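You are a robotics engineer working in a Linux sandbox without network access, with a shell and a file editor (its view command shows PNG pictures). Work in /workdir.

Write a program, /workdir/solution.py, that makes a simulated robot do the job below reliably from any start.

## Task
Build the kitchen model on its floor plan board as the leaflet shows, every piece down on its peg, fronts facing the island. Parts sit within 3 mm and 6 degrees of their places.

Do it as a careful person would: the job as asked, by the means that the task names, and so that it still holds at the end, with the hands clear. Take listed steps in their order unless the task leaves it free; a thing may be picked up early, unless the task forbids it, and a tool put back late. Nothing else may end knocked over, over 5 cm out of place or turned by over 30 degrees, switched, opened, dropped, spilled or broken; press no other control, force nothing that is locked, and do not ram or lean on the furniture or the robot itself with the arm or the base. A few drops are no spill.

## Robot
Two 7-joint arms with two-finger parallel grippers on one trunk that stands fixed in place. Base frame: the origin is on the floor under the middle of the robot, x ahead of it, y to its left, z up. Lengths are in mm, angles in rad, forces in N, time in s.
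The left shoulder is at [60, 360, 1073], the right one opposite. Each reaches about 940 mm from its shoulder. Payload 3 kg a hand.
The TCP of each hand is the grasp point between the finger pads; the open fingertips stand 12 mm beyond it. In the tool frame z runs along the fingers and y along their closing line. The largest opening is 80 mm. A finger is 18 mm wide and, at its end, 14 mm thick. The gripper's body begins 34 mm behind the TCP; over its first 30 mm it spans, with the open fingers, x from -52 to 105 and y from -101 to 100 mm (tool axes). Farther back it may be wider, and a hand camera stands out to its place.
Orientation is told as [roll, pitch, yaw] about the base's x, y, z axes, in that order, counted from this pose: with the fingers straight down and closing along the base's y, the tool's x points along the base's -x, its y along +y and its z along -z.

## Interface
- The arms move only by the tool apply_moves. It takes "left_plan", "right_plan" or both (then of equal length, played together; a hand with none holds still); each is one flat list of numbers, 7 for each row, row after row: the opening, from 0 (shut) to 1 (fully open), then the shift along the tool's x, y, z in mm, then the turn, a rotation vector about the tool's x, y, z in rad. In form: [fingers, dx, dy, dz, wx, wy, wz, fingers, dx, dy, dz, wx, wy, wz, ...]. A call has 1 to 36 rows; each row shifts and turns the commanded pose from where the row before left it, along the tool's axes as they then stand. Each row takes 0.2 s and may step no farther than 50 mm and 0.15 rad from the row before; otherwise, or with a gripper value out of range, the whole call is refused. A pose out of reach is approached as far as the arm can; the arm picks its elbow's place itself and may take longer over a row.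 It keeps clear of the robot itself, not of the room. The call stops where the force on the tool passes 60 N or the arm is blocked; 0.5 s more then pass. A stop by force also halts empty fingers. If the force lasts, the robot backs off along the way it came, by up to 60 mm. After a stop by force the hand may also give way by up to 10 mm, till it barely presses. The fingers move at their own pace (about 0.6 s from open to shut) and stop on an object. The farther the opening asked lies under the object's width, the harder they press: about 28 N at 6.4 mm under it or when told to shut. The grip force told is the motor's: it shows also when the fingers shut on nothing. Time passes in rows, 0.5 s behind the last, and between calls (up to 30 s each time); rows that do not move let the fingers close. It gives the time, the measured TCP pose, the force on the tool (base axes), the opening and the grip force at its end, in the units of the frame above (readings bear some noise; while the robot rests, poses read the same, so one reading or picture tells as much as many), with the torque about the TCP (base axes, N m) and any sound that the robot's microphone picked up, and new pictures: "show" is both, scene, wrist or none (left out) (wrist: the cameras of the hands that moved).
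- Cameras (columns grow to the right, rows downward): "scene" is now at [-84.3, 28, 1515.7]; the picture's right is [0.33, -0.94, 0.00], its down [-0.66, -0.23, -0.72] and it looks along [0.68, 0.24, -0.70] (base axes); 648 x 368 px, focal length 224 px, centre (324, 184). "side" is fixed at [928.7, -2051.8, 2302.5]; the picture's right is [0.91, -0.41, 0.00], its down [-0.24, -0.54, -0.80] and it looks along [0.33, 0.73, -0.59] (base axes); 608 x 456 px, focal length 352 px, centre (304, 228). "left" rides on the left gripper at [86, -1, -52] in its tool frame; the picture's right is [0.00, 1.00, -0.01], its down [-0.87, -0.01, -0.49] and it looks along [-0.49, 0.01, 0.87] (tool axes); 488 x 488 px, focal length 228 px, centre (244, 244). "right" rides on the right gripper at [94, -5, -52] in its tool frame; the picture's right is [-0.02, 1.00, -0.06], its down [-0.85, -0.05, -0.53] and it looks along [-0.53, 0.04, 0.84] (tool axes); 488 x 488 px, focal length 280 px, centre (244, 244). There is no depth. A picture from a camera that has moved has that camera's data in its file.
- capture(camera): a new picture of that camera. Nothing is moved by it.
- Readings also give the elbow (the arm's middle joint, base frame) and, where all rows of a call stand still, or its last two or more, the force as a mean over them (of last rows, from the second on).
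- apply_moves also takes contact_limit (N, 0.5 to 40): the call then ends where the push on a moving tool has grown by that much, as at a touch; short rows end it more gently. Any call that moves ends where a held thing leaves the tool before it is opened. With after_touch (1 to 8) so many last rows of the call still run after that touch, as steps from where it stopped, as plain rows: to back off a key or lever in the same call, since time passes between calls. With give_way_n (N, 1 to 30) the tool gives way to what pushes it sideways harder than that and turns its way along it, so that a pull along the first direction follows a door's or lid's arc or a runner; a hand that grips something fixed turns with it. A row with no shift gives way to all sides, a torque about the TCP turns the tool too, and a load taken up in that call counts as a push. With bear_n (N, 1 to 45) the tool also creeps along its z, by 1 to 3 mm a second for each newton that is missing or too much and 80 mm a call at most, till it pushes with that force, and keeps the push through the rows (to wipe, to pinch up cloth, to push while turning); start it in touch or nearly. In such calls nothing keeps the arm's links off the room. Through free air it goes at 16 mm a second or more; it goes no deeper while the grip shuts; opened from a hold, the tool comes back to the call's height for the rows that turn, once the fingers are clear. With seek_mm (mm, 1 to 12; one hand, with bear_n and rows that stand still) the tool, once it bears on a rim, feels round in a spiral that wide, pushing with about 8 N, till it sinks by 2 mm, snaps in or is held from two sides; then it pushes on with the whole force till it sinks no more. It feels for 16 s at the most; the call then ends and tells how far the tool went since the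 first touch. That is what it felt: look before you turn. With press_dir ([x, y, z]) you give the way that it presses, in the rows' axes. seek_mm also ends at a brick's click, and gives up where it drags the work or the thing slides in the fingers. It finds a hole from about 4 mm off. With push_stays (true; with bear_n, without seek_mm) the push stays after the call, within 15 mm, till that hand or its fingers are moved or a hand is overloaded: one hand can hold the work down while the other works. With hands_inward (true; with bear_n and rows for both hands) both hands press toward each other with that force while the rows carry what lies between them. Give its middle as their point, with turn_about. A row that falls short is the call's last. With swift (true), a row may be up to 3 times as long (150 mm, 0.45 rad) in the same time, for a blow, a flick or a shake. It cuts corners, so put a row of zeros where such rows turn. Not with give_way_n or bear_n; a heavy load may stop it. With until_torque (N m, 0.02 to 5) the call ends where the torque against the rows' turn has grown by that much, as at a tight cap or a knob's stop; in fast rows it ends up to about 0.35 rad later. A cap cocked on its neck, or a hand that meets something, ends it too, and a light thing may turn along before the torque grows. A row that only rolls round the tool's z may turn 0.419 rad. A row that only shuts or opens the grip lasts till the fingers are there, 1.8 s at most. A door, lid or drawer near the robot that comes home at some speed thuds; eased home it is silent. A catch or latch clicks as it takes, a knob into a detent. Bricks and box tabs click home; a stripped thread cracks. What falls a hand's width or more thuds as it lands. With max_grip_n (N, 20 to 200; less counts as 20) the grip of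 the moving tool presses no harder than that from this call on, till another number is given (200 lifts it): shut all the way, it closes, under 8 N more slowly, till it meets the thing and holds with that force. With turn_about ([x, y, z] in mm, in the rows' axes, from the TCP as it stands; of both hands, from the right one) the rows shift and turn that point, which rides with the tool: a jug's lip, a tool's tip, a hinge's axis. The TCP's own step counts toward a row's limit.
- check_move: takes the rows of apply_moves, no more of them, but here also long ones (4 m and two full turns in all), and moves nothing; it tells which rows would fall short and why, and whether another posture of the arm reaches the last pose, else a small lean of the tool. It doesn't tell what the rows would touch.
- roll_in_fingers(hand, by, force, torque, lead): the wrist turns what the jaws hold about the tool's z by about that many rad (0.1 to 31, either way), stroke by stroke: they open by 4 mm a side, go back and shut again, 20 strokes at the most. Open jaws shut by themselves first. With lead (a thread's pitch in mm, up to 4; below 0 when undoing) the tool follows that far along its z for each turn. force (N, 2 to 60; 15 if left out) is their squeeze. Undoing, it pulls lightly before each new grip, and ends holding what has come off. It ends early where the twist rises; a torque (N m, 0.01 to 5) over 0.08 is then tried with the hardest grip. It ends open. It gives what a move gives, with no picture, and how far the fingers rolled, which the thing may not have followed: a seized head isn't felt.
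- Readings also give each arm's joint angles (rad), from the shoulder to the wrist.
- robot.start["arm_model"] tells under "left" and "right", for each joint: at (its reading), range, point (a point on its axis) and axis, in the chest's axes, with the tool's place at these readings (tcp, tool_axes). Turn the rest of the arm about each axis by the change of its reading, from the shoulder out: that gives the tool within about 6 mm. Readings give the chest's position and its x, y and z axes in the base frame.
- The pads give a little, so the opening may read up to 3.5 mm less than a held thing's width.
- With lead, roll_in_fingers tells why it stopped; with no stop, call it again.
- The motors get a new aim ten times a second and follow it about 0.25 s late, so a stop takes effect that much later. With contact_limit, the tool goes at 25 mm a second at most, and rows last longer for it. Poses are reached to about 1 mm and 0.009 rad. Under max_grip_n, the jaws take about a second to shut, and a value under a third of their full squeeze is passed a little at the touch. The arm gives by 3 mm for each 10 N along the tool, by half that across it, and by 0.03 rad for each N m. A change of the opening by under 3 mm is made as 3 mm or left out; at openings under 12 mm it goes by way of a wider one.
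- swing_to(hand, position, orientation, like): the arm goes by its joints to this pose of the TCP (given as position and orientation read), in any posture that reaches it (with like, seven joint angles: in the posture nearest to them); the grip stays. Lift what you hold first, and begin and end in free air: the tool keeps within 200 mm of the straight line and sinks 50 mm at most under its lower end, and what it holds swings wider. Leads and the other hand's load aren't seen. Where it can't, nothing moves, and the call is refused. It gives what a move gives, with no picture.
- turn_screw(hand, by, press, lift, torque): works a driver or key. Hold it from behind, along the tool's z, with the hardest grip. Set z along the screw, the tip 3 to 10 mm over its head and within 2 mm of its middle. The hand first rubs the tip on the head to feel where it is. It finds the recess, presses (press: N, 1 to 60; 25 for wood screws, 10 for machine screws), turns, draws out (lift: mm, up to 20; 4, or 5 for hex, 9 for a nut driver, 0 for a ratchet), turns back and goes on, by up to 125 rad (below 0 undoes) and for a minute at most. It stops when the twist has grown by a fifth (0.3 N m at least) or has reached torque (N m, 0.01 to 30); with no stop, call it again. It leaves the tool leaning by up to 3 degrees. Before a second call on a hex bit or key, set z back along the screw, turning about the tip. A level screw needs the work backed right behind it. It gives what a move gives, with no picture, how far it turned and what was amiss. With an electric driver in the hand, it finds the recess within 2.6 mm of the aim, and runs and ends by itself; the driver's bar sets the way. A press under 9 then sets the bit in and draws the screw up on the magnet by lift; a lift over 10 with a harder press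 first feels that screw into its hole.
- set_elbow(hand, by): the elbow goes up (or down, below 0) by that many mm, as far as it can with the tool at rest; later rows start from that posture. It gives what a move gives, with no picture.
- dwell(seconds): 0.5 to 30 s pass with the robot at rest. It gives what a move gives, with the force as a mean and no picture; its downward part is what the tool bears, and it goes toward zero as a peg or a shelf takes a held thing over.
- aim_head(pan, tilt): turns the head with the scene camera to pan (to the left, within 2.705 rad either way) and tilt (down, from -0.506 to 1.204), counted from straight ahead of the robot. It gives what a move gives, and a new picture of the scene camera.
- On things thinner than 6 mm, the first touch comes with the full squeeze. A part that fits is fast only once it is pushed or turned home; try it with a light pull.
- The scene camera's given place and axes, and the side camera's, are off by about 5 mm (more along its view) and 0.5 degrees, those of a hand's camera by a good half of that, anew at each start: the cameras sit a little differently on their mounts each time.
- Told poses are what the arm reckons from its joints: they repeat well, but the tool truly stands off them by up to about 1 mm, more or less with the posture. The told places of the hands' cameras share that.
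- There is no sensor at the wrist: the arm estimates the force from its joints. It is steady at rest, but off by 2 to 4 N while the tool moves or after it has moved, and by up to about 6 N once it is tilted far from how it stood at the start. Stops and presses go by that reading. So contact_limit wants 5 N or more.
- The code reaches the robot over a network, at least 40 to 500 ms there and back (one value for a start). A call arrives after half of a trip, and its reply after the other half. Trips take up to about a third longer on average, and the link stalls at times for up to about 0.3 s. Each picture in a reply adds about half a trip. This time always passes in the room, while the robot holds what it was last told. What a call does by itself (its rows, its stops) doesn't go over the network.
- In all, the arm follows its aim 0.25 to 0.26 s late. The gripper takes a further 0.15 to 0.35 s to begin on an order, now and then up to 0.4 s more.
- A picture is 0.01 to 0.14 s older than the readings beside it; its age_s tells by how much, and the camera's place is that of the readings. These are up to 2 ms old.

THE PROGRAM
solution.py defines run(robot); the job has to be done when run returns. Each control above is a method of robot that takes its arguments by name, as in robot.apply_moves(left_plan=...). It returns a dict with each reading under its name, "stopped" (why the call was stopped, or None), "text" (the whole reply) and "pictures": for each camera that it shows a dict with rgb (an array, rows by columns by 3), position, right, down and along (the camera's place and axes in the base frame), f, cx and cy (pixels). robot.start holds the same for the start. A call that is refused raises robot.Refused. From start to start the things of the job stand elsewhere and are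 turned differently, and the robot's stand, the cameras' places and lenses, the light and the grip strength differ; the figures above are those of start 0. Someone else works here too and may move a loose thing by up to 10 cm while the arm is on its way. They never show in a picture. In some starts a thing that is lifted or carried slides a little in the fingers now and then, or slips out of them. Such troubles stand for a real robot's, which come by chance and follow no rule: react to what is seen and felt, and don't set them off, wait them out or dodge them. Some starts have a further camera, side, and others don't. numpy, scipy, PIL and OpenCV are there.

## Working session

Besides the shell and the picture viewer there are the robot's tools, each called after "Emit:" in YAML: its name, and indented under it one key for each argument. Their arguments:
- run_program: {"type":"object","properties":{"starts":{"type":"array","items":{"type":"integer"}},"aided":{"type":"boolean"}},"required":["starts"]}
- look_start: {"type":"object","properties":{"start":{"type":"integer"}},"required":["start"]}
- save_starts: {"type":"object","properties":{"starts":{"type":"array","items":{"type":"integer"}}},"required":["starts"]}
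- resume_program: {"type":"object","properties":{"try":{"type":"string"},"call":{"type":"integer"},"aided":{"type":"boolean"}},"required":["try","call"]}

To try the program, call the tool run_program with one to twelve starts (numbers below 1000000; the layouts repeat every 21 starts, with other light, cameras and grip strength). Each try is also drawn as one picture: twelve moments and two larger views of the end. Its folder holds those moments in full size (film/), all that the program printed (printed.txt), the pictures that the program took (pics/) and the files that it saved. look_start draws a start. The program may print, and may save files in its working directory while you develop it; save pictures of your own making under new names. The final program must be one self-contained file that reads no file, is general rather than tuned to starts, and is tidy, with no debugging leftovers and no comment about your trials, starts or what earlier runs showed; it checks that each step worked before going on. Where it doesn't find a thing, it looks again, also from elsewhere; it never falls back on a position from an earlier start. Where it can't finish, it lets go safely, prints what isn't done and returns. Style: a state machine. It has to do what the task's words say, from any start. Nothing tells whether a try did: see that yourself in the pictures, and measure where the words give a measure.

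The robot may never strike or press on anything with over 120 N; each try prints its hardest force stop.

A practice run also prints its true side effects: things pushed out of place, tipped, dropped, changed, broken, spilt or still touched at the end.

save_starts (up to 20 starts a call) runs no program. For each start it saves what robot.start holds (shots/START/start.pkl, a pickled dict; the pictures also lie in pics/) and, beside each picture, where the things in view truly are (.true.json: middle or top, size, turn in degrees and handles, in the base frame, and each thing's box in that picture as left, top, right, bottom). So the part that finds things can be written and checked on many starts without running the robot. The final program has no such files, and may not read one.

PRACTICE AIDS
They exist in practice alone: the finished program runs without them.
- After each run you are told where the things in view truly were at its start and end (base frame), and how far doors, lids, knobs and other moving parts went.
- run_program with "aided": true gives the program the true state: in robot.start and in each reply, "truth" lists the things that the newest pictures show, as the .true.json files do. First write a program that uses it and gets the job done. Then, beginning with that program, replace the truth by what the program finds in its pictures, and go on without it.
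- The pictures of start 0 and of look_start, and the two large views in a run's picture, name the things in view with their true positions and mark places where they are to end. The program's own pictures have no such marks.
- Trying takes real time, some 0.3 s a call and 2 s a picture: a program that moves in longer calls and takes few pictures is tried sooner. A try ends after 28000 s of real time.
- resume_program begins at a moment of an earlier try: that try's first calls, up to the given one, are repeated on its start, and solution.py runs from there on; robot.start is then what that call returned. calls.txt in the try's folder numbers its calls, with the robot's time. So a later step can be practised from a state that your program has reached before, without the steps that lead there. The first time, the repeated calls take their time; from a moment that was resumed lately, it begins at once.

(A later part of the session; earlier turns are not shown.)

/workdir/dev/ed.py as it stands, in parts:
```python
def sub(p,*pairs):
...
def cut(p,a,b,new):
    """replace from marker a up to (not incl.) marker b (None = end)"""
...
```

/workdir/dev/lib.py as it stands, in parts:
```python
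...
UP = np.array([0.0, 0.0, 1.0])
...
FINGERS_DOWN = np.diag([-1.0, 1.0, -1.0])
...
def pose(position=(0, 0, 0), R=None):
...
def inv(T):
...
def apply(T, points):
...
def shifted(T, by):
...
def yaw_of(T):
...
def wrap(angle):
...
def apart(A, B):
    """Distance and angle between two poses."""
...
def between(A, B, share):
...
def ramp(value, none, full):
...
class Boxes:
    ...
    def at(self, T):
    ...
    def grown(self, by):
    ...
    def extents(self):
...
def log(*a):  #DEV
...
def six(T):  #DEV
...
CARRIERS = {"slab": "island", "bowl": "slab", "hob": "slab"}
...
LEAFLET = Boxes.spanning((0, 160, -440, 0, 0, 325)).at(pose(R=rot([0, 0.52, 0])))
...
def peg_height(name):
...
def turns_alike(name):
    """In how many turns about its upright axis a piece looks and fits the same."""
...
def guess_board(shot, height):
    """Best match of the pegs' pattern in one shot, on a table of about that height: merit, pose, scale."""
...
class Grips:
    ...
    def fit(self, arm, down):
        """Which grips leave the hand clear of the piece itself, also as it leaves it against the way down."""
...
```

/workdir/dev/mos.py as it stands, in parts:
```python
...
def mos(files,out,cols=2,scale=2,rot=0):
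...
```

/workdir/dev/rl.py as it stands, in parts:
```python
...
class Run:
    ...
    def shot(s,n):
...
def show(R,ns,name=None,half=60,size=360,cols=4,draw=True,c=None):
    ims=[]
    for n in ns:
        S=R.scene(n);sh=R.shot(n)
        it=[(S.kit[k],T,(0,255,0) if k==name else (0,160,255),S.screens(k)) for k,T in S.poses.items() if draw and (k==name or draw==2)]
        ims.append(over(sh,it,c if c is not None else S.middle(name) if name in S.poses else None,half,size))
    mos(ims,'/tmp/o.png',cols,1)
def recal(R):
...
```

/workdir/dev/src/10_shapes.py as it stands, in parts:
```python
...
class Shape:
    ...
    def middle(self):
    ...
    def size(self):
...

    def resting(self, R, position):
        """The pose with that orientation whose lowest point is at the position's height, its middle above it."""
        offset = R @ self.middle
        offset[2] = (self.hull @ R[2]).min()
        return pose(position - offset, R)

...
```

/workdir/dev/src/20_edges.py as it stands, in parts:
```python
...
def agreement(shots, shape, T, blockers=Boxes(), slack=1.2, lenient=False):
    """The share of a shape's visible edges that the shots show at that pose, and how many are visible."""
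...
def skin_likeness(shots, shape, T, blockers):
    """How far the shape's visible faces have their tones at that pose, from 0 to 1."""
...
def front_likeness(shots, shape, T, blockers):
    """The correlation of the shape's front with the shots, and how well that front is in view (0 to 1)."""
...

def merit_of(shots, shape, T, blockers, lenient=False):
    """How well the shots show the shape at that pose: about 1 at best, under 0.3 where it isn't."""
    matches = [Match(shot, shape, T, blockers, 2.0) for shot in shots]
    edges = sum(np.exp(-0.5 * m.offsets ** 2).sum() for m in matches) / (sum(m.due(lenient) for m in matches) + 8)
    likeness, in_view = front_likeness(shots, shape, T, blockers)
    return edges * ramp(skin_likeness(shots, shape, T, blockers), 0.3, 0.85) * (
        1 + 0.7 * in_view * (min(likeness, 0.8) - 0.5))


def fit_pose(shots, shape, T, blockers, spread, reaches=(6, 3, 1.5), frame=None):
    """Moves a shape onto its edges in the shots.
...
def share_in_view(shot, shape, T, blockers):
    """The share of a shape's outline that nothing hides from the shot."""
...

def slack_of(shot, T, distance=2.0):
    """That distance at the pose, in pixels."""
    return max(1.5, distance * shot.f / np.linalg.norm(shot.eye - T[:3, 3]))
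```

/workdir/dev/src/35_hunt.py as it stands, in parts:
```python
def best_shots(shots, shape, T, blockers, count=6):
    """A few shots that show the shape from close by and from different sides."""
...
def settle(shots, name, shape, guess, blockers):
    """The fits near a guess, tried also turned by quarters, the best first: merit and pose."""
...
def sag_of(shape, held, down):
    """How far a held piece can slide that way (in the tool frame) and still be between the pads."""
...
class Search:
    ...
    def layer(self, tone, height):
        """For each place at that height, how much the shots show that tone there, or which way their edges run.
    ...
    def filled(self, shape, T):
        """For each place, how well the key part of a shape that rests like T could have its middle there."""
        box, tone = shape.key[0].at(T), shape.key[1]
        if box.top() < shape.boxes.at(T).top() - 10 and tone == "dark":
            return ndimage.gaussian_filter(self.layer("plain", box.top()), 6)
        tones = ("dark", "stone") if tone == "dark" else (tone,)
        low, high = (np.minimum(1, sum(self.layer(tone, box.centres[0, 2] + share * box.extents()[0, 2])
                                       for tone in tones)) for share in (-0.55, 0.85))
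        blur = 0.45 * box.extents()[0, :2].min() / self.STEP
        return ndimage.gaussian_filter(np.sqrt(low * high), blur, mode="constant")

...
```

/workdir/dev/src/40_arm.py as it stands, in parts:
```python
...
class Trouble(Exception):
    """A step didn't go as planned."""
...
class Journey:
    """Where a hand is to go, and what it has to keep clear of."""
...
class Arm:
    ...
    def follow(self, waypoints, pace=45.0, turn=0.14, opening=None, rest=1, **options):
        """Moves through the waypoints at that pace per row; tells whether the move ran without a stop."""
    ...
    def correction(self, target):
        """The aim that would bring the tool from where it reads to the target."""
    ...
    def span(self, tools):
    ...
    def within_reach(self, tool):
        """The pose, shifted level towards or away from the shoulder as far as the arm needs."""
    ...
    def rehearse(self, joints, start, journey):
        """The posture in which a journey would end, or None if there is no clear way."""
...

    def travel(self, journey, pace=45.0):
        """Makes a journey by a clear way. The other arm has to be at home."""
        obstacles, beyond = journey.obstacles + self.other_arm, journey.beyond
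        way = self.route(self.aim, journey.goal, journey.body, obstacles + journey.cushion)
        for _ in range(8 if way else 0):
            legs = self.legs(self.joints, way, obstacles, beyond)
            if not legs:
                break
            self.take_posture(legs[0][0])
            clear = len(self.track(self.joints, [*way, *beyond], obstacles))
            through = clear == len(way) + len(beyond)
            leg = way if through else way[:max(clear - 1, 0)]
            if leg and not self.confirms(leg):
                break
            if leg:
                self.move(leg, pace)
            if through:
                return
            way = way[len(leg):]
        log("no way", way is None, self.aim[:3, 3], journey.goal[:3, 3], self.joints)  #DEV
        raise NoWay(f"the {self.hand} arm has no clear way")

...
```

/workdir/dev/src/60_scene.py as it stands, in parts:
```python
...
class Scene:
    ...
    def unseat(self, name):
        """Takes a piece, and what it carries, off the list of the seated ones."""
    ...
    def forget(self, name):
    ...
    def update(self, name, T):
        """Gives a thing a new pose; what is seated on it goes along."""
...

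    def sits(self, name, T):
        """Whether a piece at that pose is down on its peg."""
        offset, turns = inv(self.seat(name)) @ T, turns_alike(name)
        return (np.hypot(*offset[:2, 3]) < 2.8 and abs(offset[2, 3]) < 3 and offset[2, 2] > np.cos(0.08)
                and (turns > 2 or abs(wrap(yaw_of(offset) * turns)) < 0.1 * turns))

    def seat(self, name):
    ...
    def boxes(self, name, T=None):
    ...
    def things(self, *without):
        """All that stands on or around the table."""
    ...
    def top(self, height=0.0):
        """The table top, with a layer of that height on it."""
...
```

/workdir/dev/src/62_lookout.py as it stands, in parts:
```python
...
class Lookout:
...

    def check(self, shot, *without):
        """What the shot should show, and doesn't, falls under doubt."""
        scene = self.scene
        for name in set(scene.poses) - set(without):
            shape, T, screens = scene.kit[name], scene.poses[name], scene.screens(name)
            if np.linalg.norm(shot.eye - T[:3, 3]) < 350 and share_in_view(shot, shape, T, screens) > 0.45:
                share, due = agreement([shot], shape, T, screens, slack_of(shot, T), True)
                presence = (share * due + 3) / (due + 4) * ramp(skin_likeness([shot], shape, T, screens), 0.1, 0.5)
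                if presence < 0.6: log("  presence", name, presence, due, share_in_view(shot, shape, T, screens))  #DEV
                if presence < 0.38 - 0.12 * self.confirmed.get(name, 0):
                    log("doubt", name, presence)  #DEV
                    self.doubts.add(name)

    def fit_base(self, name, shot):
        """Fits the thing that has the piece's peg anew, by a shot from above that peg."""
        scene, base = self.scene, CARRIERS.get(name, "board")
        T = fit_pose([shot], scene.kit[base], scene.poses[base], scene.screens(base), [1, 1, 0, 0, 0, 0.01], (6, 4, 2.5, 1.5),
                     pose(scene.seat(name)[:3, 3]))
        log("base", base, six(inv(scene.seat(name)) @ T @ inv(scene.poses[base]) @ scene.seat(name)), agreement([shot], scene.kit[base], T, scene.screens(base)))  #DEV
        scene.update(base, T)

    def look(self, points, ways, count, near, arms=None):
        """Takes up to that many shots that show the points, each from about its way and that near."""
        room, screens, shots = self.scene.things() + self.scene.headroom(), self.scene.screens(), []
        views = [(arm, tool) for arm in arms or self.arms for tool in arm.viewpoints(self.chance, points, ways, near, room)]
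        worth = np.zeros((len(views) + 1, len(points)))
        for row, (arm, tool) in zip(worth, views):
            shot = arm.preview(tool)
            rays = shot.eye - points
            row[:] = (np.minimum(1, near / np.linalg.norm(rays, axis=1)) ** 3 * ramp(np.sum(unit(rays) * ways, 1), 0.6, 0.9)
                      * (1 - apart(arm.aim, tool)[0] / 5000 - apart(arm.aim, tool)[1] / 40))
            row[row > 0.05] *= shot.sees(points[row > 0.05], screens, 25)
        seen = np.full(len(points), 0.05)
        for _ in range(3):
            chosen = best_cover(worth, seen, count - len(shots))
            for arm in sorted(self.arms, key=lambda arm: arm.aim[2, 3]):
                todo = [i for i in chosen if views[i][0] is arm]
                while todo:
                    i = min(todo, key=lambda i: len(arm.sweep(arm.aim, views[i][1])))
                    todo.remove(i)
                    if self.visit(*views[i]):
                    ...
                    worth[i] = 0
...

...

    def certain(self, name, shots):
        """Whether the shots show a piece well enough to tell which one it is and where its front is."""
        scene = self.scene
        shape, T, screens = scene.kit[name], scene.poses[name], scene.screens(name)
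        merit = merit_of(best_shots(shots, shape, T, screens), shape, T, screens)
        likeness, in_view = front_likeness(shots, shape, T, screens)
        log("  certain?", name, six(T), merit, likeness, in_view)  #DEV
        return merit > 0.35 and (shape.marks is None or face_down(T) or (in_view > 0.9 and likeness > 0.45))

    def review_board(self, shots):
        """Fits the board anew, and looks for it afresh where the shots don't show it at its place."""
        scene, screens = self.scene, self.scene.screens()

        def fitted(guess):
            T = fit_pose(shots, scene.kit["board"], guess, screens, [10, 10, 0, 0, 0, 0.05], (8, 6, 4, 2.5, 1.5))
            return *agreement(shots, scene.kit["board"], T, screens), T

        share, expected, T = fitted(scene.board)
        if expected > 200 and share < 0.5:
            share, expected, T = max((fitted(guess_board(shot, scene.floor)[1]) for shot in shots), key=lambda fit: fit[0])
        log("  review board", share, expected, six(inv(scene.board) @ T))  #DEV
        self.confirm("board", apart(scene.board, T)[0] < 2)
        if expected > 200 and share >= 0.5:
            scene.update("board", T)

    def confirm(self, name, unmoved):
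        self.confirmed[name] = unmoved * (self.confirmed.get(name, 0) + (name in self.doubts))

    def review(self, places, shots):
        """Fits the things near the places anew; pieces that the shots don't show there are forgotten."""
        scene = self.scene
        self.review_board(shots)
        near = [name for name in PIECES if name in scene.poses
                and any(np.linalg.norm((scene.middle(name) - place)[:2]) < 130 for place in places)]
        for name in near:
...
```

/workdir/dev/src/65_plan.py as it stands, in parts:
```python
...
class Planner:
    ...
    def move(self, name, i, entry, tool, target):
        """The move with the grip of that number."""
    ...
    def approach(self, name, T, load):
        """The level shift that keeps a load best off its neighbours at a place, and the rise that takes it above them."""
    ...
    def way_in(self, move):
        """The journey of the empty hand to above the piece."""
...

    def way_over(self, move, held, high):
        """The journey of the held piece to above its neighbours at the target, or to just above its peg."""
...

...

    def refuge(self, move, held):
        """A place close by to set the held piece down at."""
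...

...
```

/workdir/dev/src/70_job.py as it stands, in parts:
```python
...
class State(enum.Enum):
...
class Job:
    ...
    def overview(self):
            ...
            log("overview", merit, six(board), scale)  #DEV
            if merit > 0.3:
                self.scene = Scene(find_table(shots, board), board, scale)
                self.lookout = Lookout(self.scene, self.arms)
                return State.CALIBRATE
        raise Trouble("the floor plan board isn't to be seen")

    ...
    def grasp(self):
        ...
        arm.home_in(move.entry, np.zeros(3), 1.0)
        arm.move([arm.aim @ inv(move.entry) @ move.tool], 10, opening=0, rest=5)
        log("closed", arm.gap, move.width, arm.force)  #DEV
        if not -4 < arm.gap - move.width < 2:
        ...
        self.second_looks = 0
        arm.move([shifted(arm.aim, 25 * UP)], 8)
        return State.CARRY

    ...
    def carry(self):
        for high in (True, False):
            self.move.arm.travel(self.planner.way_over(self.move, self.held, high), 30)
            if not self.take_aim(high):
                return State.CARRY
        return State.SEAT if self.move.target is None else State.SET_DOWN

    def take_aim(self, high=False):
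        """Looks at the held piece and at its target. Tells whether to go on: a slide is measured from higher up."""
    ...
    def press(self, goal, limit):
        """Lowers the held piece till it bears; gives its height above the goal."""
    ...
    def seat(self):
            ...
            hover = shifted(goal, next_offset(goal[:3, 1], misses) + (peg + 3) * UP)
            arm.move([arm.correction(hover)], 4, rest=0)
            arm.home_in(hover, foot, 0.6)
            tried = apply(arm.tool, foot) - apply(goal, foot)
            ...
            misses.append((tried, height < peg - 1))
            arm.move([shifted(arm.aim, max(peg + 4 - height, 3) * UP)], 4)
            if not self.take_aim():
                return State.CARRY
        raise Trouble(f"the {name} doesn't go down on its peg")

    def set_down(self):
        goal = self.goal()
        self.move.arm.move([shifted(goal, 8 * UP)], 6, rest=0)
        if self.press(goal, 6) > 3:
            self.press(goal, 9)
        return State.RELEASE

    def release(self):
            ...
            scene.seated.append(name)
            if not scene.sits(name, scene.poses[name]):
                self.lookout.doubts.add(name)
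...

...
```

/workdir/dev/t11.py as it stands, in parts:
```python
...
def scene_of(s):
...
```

```bash
cd /workdir/dev; python3 - <<'E'
from ed import *
sub('10_shapes.py','''    def resting(self''','''    def bearing(self, parts):
        """A shape that also has the edges of these parts (shape, pose)."""
        whole = copy.copy(self)
        for shape, T in parts:
            samples = shape.samples @ T[:3, :3].T
            samples[:, 0] += T[:3, 3]
            whole.samples, whole.tones = np.concatenate([whole.samples, samples]), np.concatenate([whole.tones, shape.tones])
            whole.cores += shape.cores.at(T)
        return whole

    def resting(self''')
sub('35_hunt.py','''        low, high = (np.minimum(1, sum(self.layer(tone, box.centres[0, 2] + share * box.extents()[0, 2])
                                       for tone in tones)) for share in (-0.55, 0.85))
''','''        shares = (0.85 if "plain" in shape.tones else -0.55, 0.85)
        low, high = (np.minimum(1, sum(self.layer(tone, box.centres[0, 2] + share * box.extents()[0, 2])
                                       for tone in tones)) for share in shares)
''')
sub('60_scene.py','''    def sits(self, name, T):
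        """Whether a piece at that pose is down on its peg."""
        offset, turns = inv(self.seat(name)) @ T, turns_alike(name)
        return (np.hypot(*offset[:2, 3]) < 2.8 and abs(offset[2, 3]) < 3 and offset[2, 2] > np.cos(0.08)
                and (turns > 2 or abs(wrap(yaw_of(offset) * turns)) < 0.1 * turns))
''','''    def sits(self, name, T, play):
        """Whether a piece at that pose, give or take that level play, is down on its peg."""
        offset, turns = inv(self.seat(name)) @ T, turns_alike(name)
        return (np.hypot(*offset[:2, 3]) < play and abs(offset[2, 3]) < 3 and offset[2, 2] > np.cos(0.1)
                and (turns > 2 or abs(wrap(yaw_of(offset) * turns)) < play / 28 * turns))
''')
cut('62_lookout.py','    def check(','    def look(self','''    def check(self, shot, *without):
        """What the shot should show, and doesn't, falls under doubt."""
        scene = self.scene
        for name in set(scene.poses) - set(without):
            shape, T, screens = scene.kit[name], scene.poses[name], scene.screens(name)
            if np.linalg.norm(shot.eye - T[:3, 3]) < 350 and share_in_view(shot, shape, T, screens) > 0.45:
                share, due = agreement([shot], shape, T, screens, slack_of(shot, scene.middle(name)), True)
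                tones = ramp(skin_likeness([shot], shape, T, screens), 0.1, 0.5)
                presence = (share * due + 3) / (due + 4) * (0.55 + 0.45 * tones)
                if presence < 0.6: log("  presence", name, presence, due, share_in_view(shot, shape, T, screens))  #DEV
                if presence < (0.17 if name in scene.seated else 0.36) - 0.1 * self.confirmed.get(name, 0):
                    log("doubt", name, presence)  #DEV
                    self.doubts.add(name)

    def fit_base(self, name, shot):
        """Fits the board and the thing that has the piece's peg anew, by a shot from above that peg."""
        scene = self.scene
        for base in filter(None, ("board", CARRIERS.get(name))):
            T = fit_pose([shot], scene.kit[base], scene.poses[base], scene.screens(base), [1, 1, 0, 0, 0, 0.01],
                         (6, 4, 2.5, 1.5), pose(scene.seat(name)[:3, 3]))
            log("base", base, six(inv(scene.seat(name)) @ T @ inv(scene.poses[base]) @ scene.seat(name)), agreement([shot], scene.kit[base], T, scene.screens(base)))  #DEV
            share, due = agreement([shot], scene.kit[base], T, scene.screens(base), 1.5)
            if share > 0.4 and due > (60 if base == "board" else 15):
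                scene.update(base, T)

''')
sub('20_edges.py','''def slack_of(shot, T, distance=2.0):
    """That distance at the pose, in pixels."""
    return max(1.5, distance * shot.f / np.linalg.norm(shot.eye - T[:3, 3]))''','''def slack_of(shot, point, distance=2.5):
    """That distance at the point, in pixels."""
    return distance * shot.f / np.linalg.norm(shot.eye - point)''')
cut('62_lookout.py','    def certain(','    def confirm(','''    def certain(self, name, shots):
        """Whether the shots show a piece well enough to tell which one it is and where its front is."""
        scene = self.scene
        shape, T, screens = scene.kit[name], scene.poses[name], scene.screens(name)
        best = best_shots(shots, shape, T, screens)
        merit, views = merit_of(best, shape, T, screens), sum(share_in_view(shot, shape, T, screens) for shot in best)
        likeness, in_view = front_likeness(shots, shape, T, screens)
        log("  certain?", name, six(T), merit, likeness, in_view)  #DEV
        if merit < (0.55 if name == "wall" else 0.35) or views < 1.5:
            return False
        if shape.marks is None or likeness * np.sqrt(in_view) > 0.38:
            return True
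        others = [fit for _, fit in settle(shots, name, shape, T, screens) if apart(fit, T)[1] > 0.5]
        return in_view < 0.3 and shape.size[2] > 2 * shape.size[1] and all(
            front_missing(shots, shape, fit, screens) for fit in others)

    def review_board(self, shots):
        """Fits the board, with all that is seated, anew; looks for it afresh if the shots don't show it there."""
        scene, screens = self.scene, self.scene.screens(*self.scene.seated)
        model = scene.kit["board"].bearing((scene.kit[name], inv(scene.board) @ scene.poses[name]) for name in scene.seated)

        def fitted(guess):
            T = fit_pose(shots, model, guess, screens, [10, 10, 0, 0, 0, 0.05], (8, 6, 4, 2.5, 1.5))
            return *agreement(shots, model, T, screens, 2.0, True), T

        share, expected, T = fitted(scene.board)
        if expected > 200 and share < 0.55:
            share, expected, T = max((fitted(guess_board(shot, scene.floor)[1]) for shot in shots), key=lambda fit: fit[0])
        log("  review board", share, expected, six(inv(scene.board) @ T))  #DEV
        self.confirm("board", apart(scene.board, T)[0] < 2)
        if expected > 200 and share >= 0.55:
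            scene.update("board", T)

''')
sub('62_lookout.py','''            if merit > 0.3:
                scene.poses[name] = T
                if name in scene.seated and not scene.sits(name, T):
                    scene.unseat(name)
''','''            if front_missing(shots, shape, T, screens) and merit > 0.3:
                log("front missing", name, front_likeness(shots, shape, T, screens))  #DEV
                scene.forget(name)
            elif merit > 0.3:
                scene.poses[name] = T
                if name in scene.seated and not scene.sits(name, T, 4.5):
                    scene.unseat(name)
''')
sub('20_edges.py','''def merit_of(''','''def front_missing(shots, shape, T, blockers):
    """Whether the shots have a good view of where the front should be, and don't show it."""
    likeness, in_view = front_likeness(shots, shape, T, blockers)
    return in_view > 0.8 and likeness < 0.12


def merit_of(''')
cut('65_plan.py','    def way_over(','    def refuge(','''    def sag(self, move, held, tool):
        """How far the held piece could slide down in the fingers at that tool pose."""
        return sag_of(self.scene.kit[move.name], held, -tool[2, :3])

    def lift(self, move, held, tool):
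        return move.arm.within_reach(shifted(tool, (self.sag(move, held, tool) + 14) * UP))

    def way_over(self, move, held, high):
        """The journey of the held piece to just above its peg, or so high that it clears all even if it slides."""
        scene, goal, load = self.scene, self.goal(move, held), self.load(move, held)
        aside, rise = self.approach(move.name, goal @ held, load.at(goal))
        height = peg_height(move.name) * scene.scale + 6
        if high:
            sag = self.sag(move, held, goal)
            height = max(rise, height) + max(sag, 12)
            load += scene.boxes(move.name, shifted(held, -sag * goal[2, :3])).grown(-3)
        hover = move.arm.within_reach(shifted(goal, aside + height * UP))
        return Journey(hover, load, scene.things(move.name) + scene.top(), (goal,))

    def feasible(self, move):
        """Rehearses a move; what the arm can't do is noted as a setback."""
        arm, joints = move.arm, move.arm.joints
        journeys = [(arm.aim, self.way_in(move))]
        if move.grip is not None:
            held = inv(move.grip)
            journeys.append((self.lift(move, held, move.tool), self.way_over(move, held, True)))
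        for start, journey in journeys:
            joints = arm.rehearse(joints, start, journey)
            if joints is None:
                log("infeasible", six(journey.beyond[-1]))  #DEV
                self.setbacks.append((arm.hand, journey.beyond[-1], 30.0))
                return False
        return True

''')
sub('40_arm.py','def travel(self, journey, pace=45.0):','def travel(self, journey, pace=45.0, **options):','self.move(leg, pace)','self.move(leg, pace, **options)')
sub('70_job.py','''        arm.move([arm.aim @ inv(move.entry) @ move.tool], 10, opening=0, rest=5)
''','''        start, end = arm.aim, arm.aim @ inv(move.entry) @ move.tool
        for share in (0.33, 0.67, 1.0) if apart(start, end)[0] > 0.5 else ():
            arm.move([between(start, end, share)], 5, opening=np.interp(share, (0, 1), (move.opening, move.width + 5)))
        arm.move([], opening=0, rest=5)
''','''        arm.move([shifted(arm.aim, 25 * UP)], 8)
''','''        arm.move([self.planner.lift(move, self.held, arm.aim)], 8)
''','''        for high in (True, False):
            self.move.arm.travel(self.planner.way_over(self.move, self.held, high), 30)
            if not self.take_aim(high):
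                return State.CARRY
        return State.SEAT if self.move.target is None else State.SET_DOWN
''','''        move = self.move
        move.arm.travel(self.planner.way_over(move, self.held, True), 30)
        self.take_aim(True)
        if move.target is not None:
            return State.SET_DOWN
        move.arm.travel(self.planner.way_over(move, self.held, False), 10, contact_limit=9)
        return State.SEAT if self.take_aim() else State.CARRY
''','''            arm.move([arm.correction(hover)], 4, rest=0)
''','''            arm.move([arm.correction(hover)], 4, rest=0, contact_limit=9)
''','''            arm.move([shifted(arm.aim, max(peg + 4 - height, 3) * UP)], 4)
''','''            arm.move([shifted(arm.aim, max(peg + 4 - height, 3) * UP)], 4)
            if height > peg + 2.5 and len(misses) > 1:
                break
''','''        goal = self.goal()
        self.move.arm.move([shifted(goal, 8 * UP)], 6, rest=0)
        if self.press(goal, 6) > 3:
            self.press(goal, 9)
        return State.RELEASE
''','''        move, goal = self.move, self.goal()
        move.arm.follow([shifted(goal, (move.arm.aim - goal)[2, 3] * UP), shifted(goal, 6 * UP)], 6, rest=0, contact_limit=8)
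        if self.press(goal, 6) > 3 and self.press(goal, 9) > self.planner.sag(move, self.held, goal) + 3:
            self.leads.append(move.target[:3, 3])
            raise Trouble(f"something is under the {move.name}")
        return State.RELEASE
''','scene.sits(name, scene.poses[name])','scene.sits(name, scene.poses[name], 2.8)')
E
sh build.sh; cat > a.py <<'E'
from t11 import *
from lay import top
from mos import mos
ims=[]
for s in (1,5,8,13,14,20,21):
    S,arms=scene_of(s);T=S.poses['wall'];out=[]
    for nm,p,d in (('head',(0,8,108),(0,0,1)),('+x',(49,8,75),(1,0,0)),('-x',(-49,8,75),(-1,0,0))):
        c=apply(T,np.array(p)*S.scale);w=T[:3,:3]@d
        out.append(f"{nm} {c.round()} az{np.degrees(np.arctan2(w[1],w[0])):.0f} span {[int(a.span(pose(c+12*UP,FINGERS_DOWN))) for a in arms]}")
    print(s,*out)
    im=top(S.poses,S.table,S.board,S.scale,.45,[(LEAFLET.at(S.leaflet),(0,0,255)),(S.boxes('wall')[1:],(0,255,0))]);cv2.putText(im,str(s),(5,20),0,.7,(0,0,0));ims.append(im)
mos(ims,'/tmp/o.png',3,1)
E
python3 a.py
```

```text
1 head [843. 446. 780.] az102 span [703, 1038] +x [800. 401. 784.] az-168 span [656, 975] -x [901. 423. 785.] az12 span [758, 1063]
5 head [795. 564. 766.] az159 span [680, 1095] +x [808. 504. 764.] az-111 span [680, 1058] -x [845. 599. 763.] az69 span [738, 1155]
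8 head [909. 418. 782.] az-89 span [766, 1066] +x [958. 451. 771.] az0 span [818, 1125] -x [858. 451. 780.] az-180 span [719, 1052]
13 head [632. 385. 785.] az99 span [489, 853] +x [591. 346. 785.] az-169 span [448, 798] -x [682. 363. 773.] az11 span [540, 869]
14 head [806. 506. 763.] az98 span [678, 1059] +x [760. 466. 761.] az-172 span [627, 999] -x [861. 479. 761.] az8 span [728, 1076]
20 head [708. 403. 779.] az80 span [566, 915] +x [657. 380. 778.] az170 span [514, 865] -x [748. 364. 778.] az-10 span [604, 914]
21 head [838. 367. 771.] az-35 span [695, 980] +x [840. 424. 775.] az55 span [698, 1021] -x [785. 346. 776.] az-125 span [641, 927]
```

View /tmp/o.png

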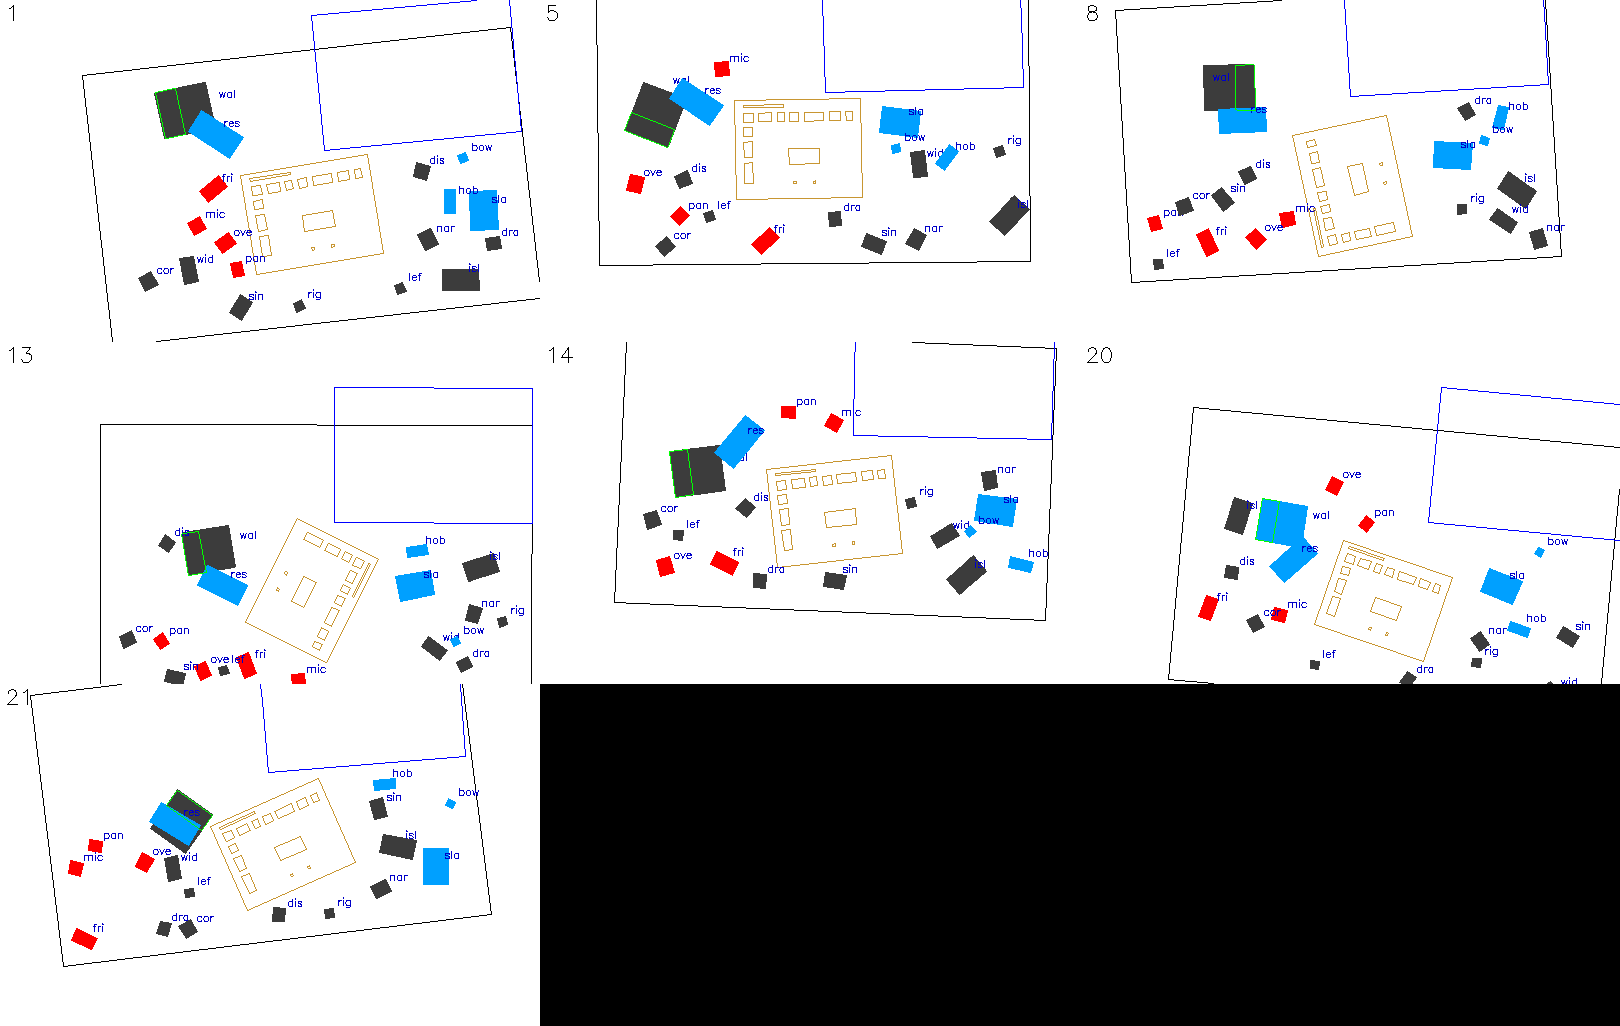

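```bash
cd /workdir/dev; wc -l src/*.py; ls
```

```text
   195 src/00_head.py
    37 src/01_dev.py
   167 src/10_shapes.py
   129 src/15_model.py
   297 src/20_edges.py
   127 src/30_find.py
   189 src/35_hunt.py
   361 src/40_arm.py
   132 src/50_grips.py
    92 src/60_scene.py
   209 src/62_lookout.py
   304 src/65_plan.py
   377 src/70_job.py
  2616 total
a.py
base.py
build.sh
collect.py
crops.py
ds.py
dv.py
ed.py
exp1.py
exp2.py
expbase.py
faces.py
final.py
fitboard.py
hv.py
ik1.py
lay.py
ld.py
leaf.py
lib.py
mos.py
old_hunt.py
ortho0.py
p2.sh
par.sh
pf.py
rf.sh
rl.py
seg.sh
sm.py
src
sv.py
t1.py
t10.py
t10b.py
t11.py
t12.py
t13.py
t14.py
t15.py
t16.py
t17.py
t18.py
t19.py
t2.py
t20.py
t21.py
t3.py
t4.py
t5.py
t6.py
t7.py
t8.py
t9.py
tr.py
viz.py
```

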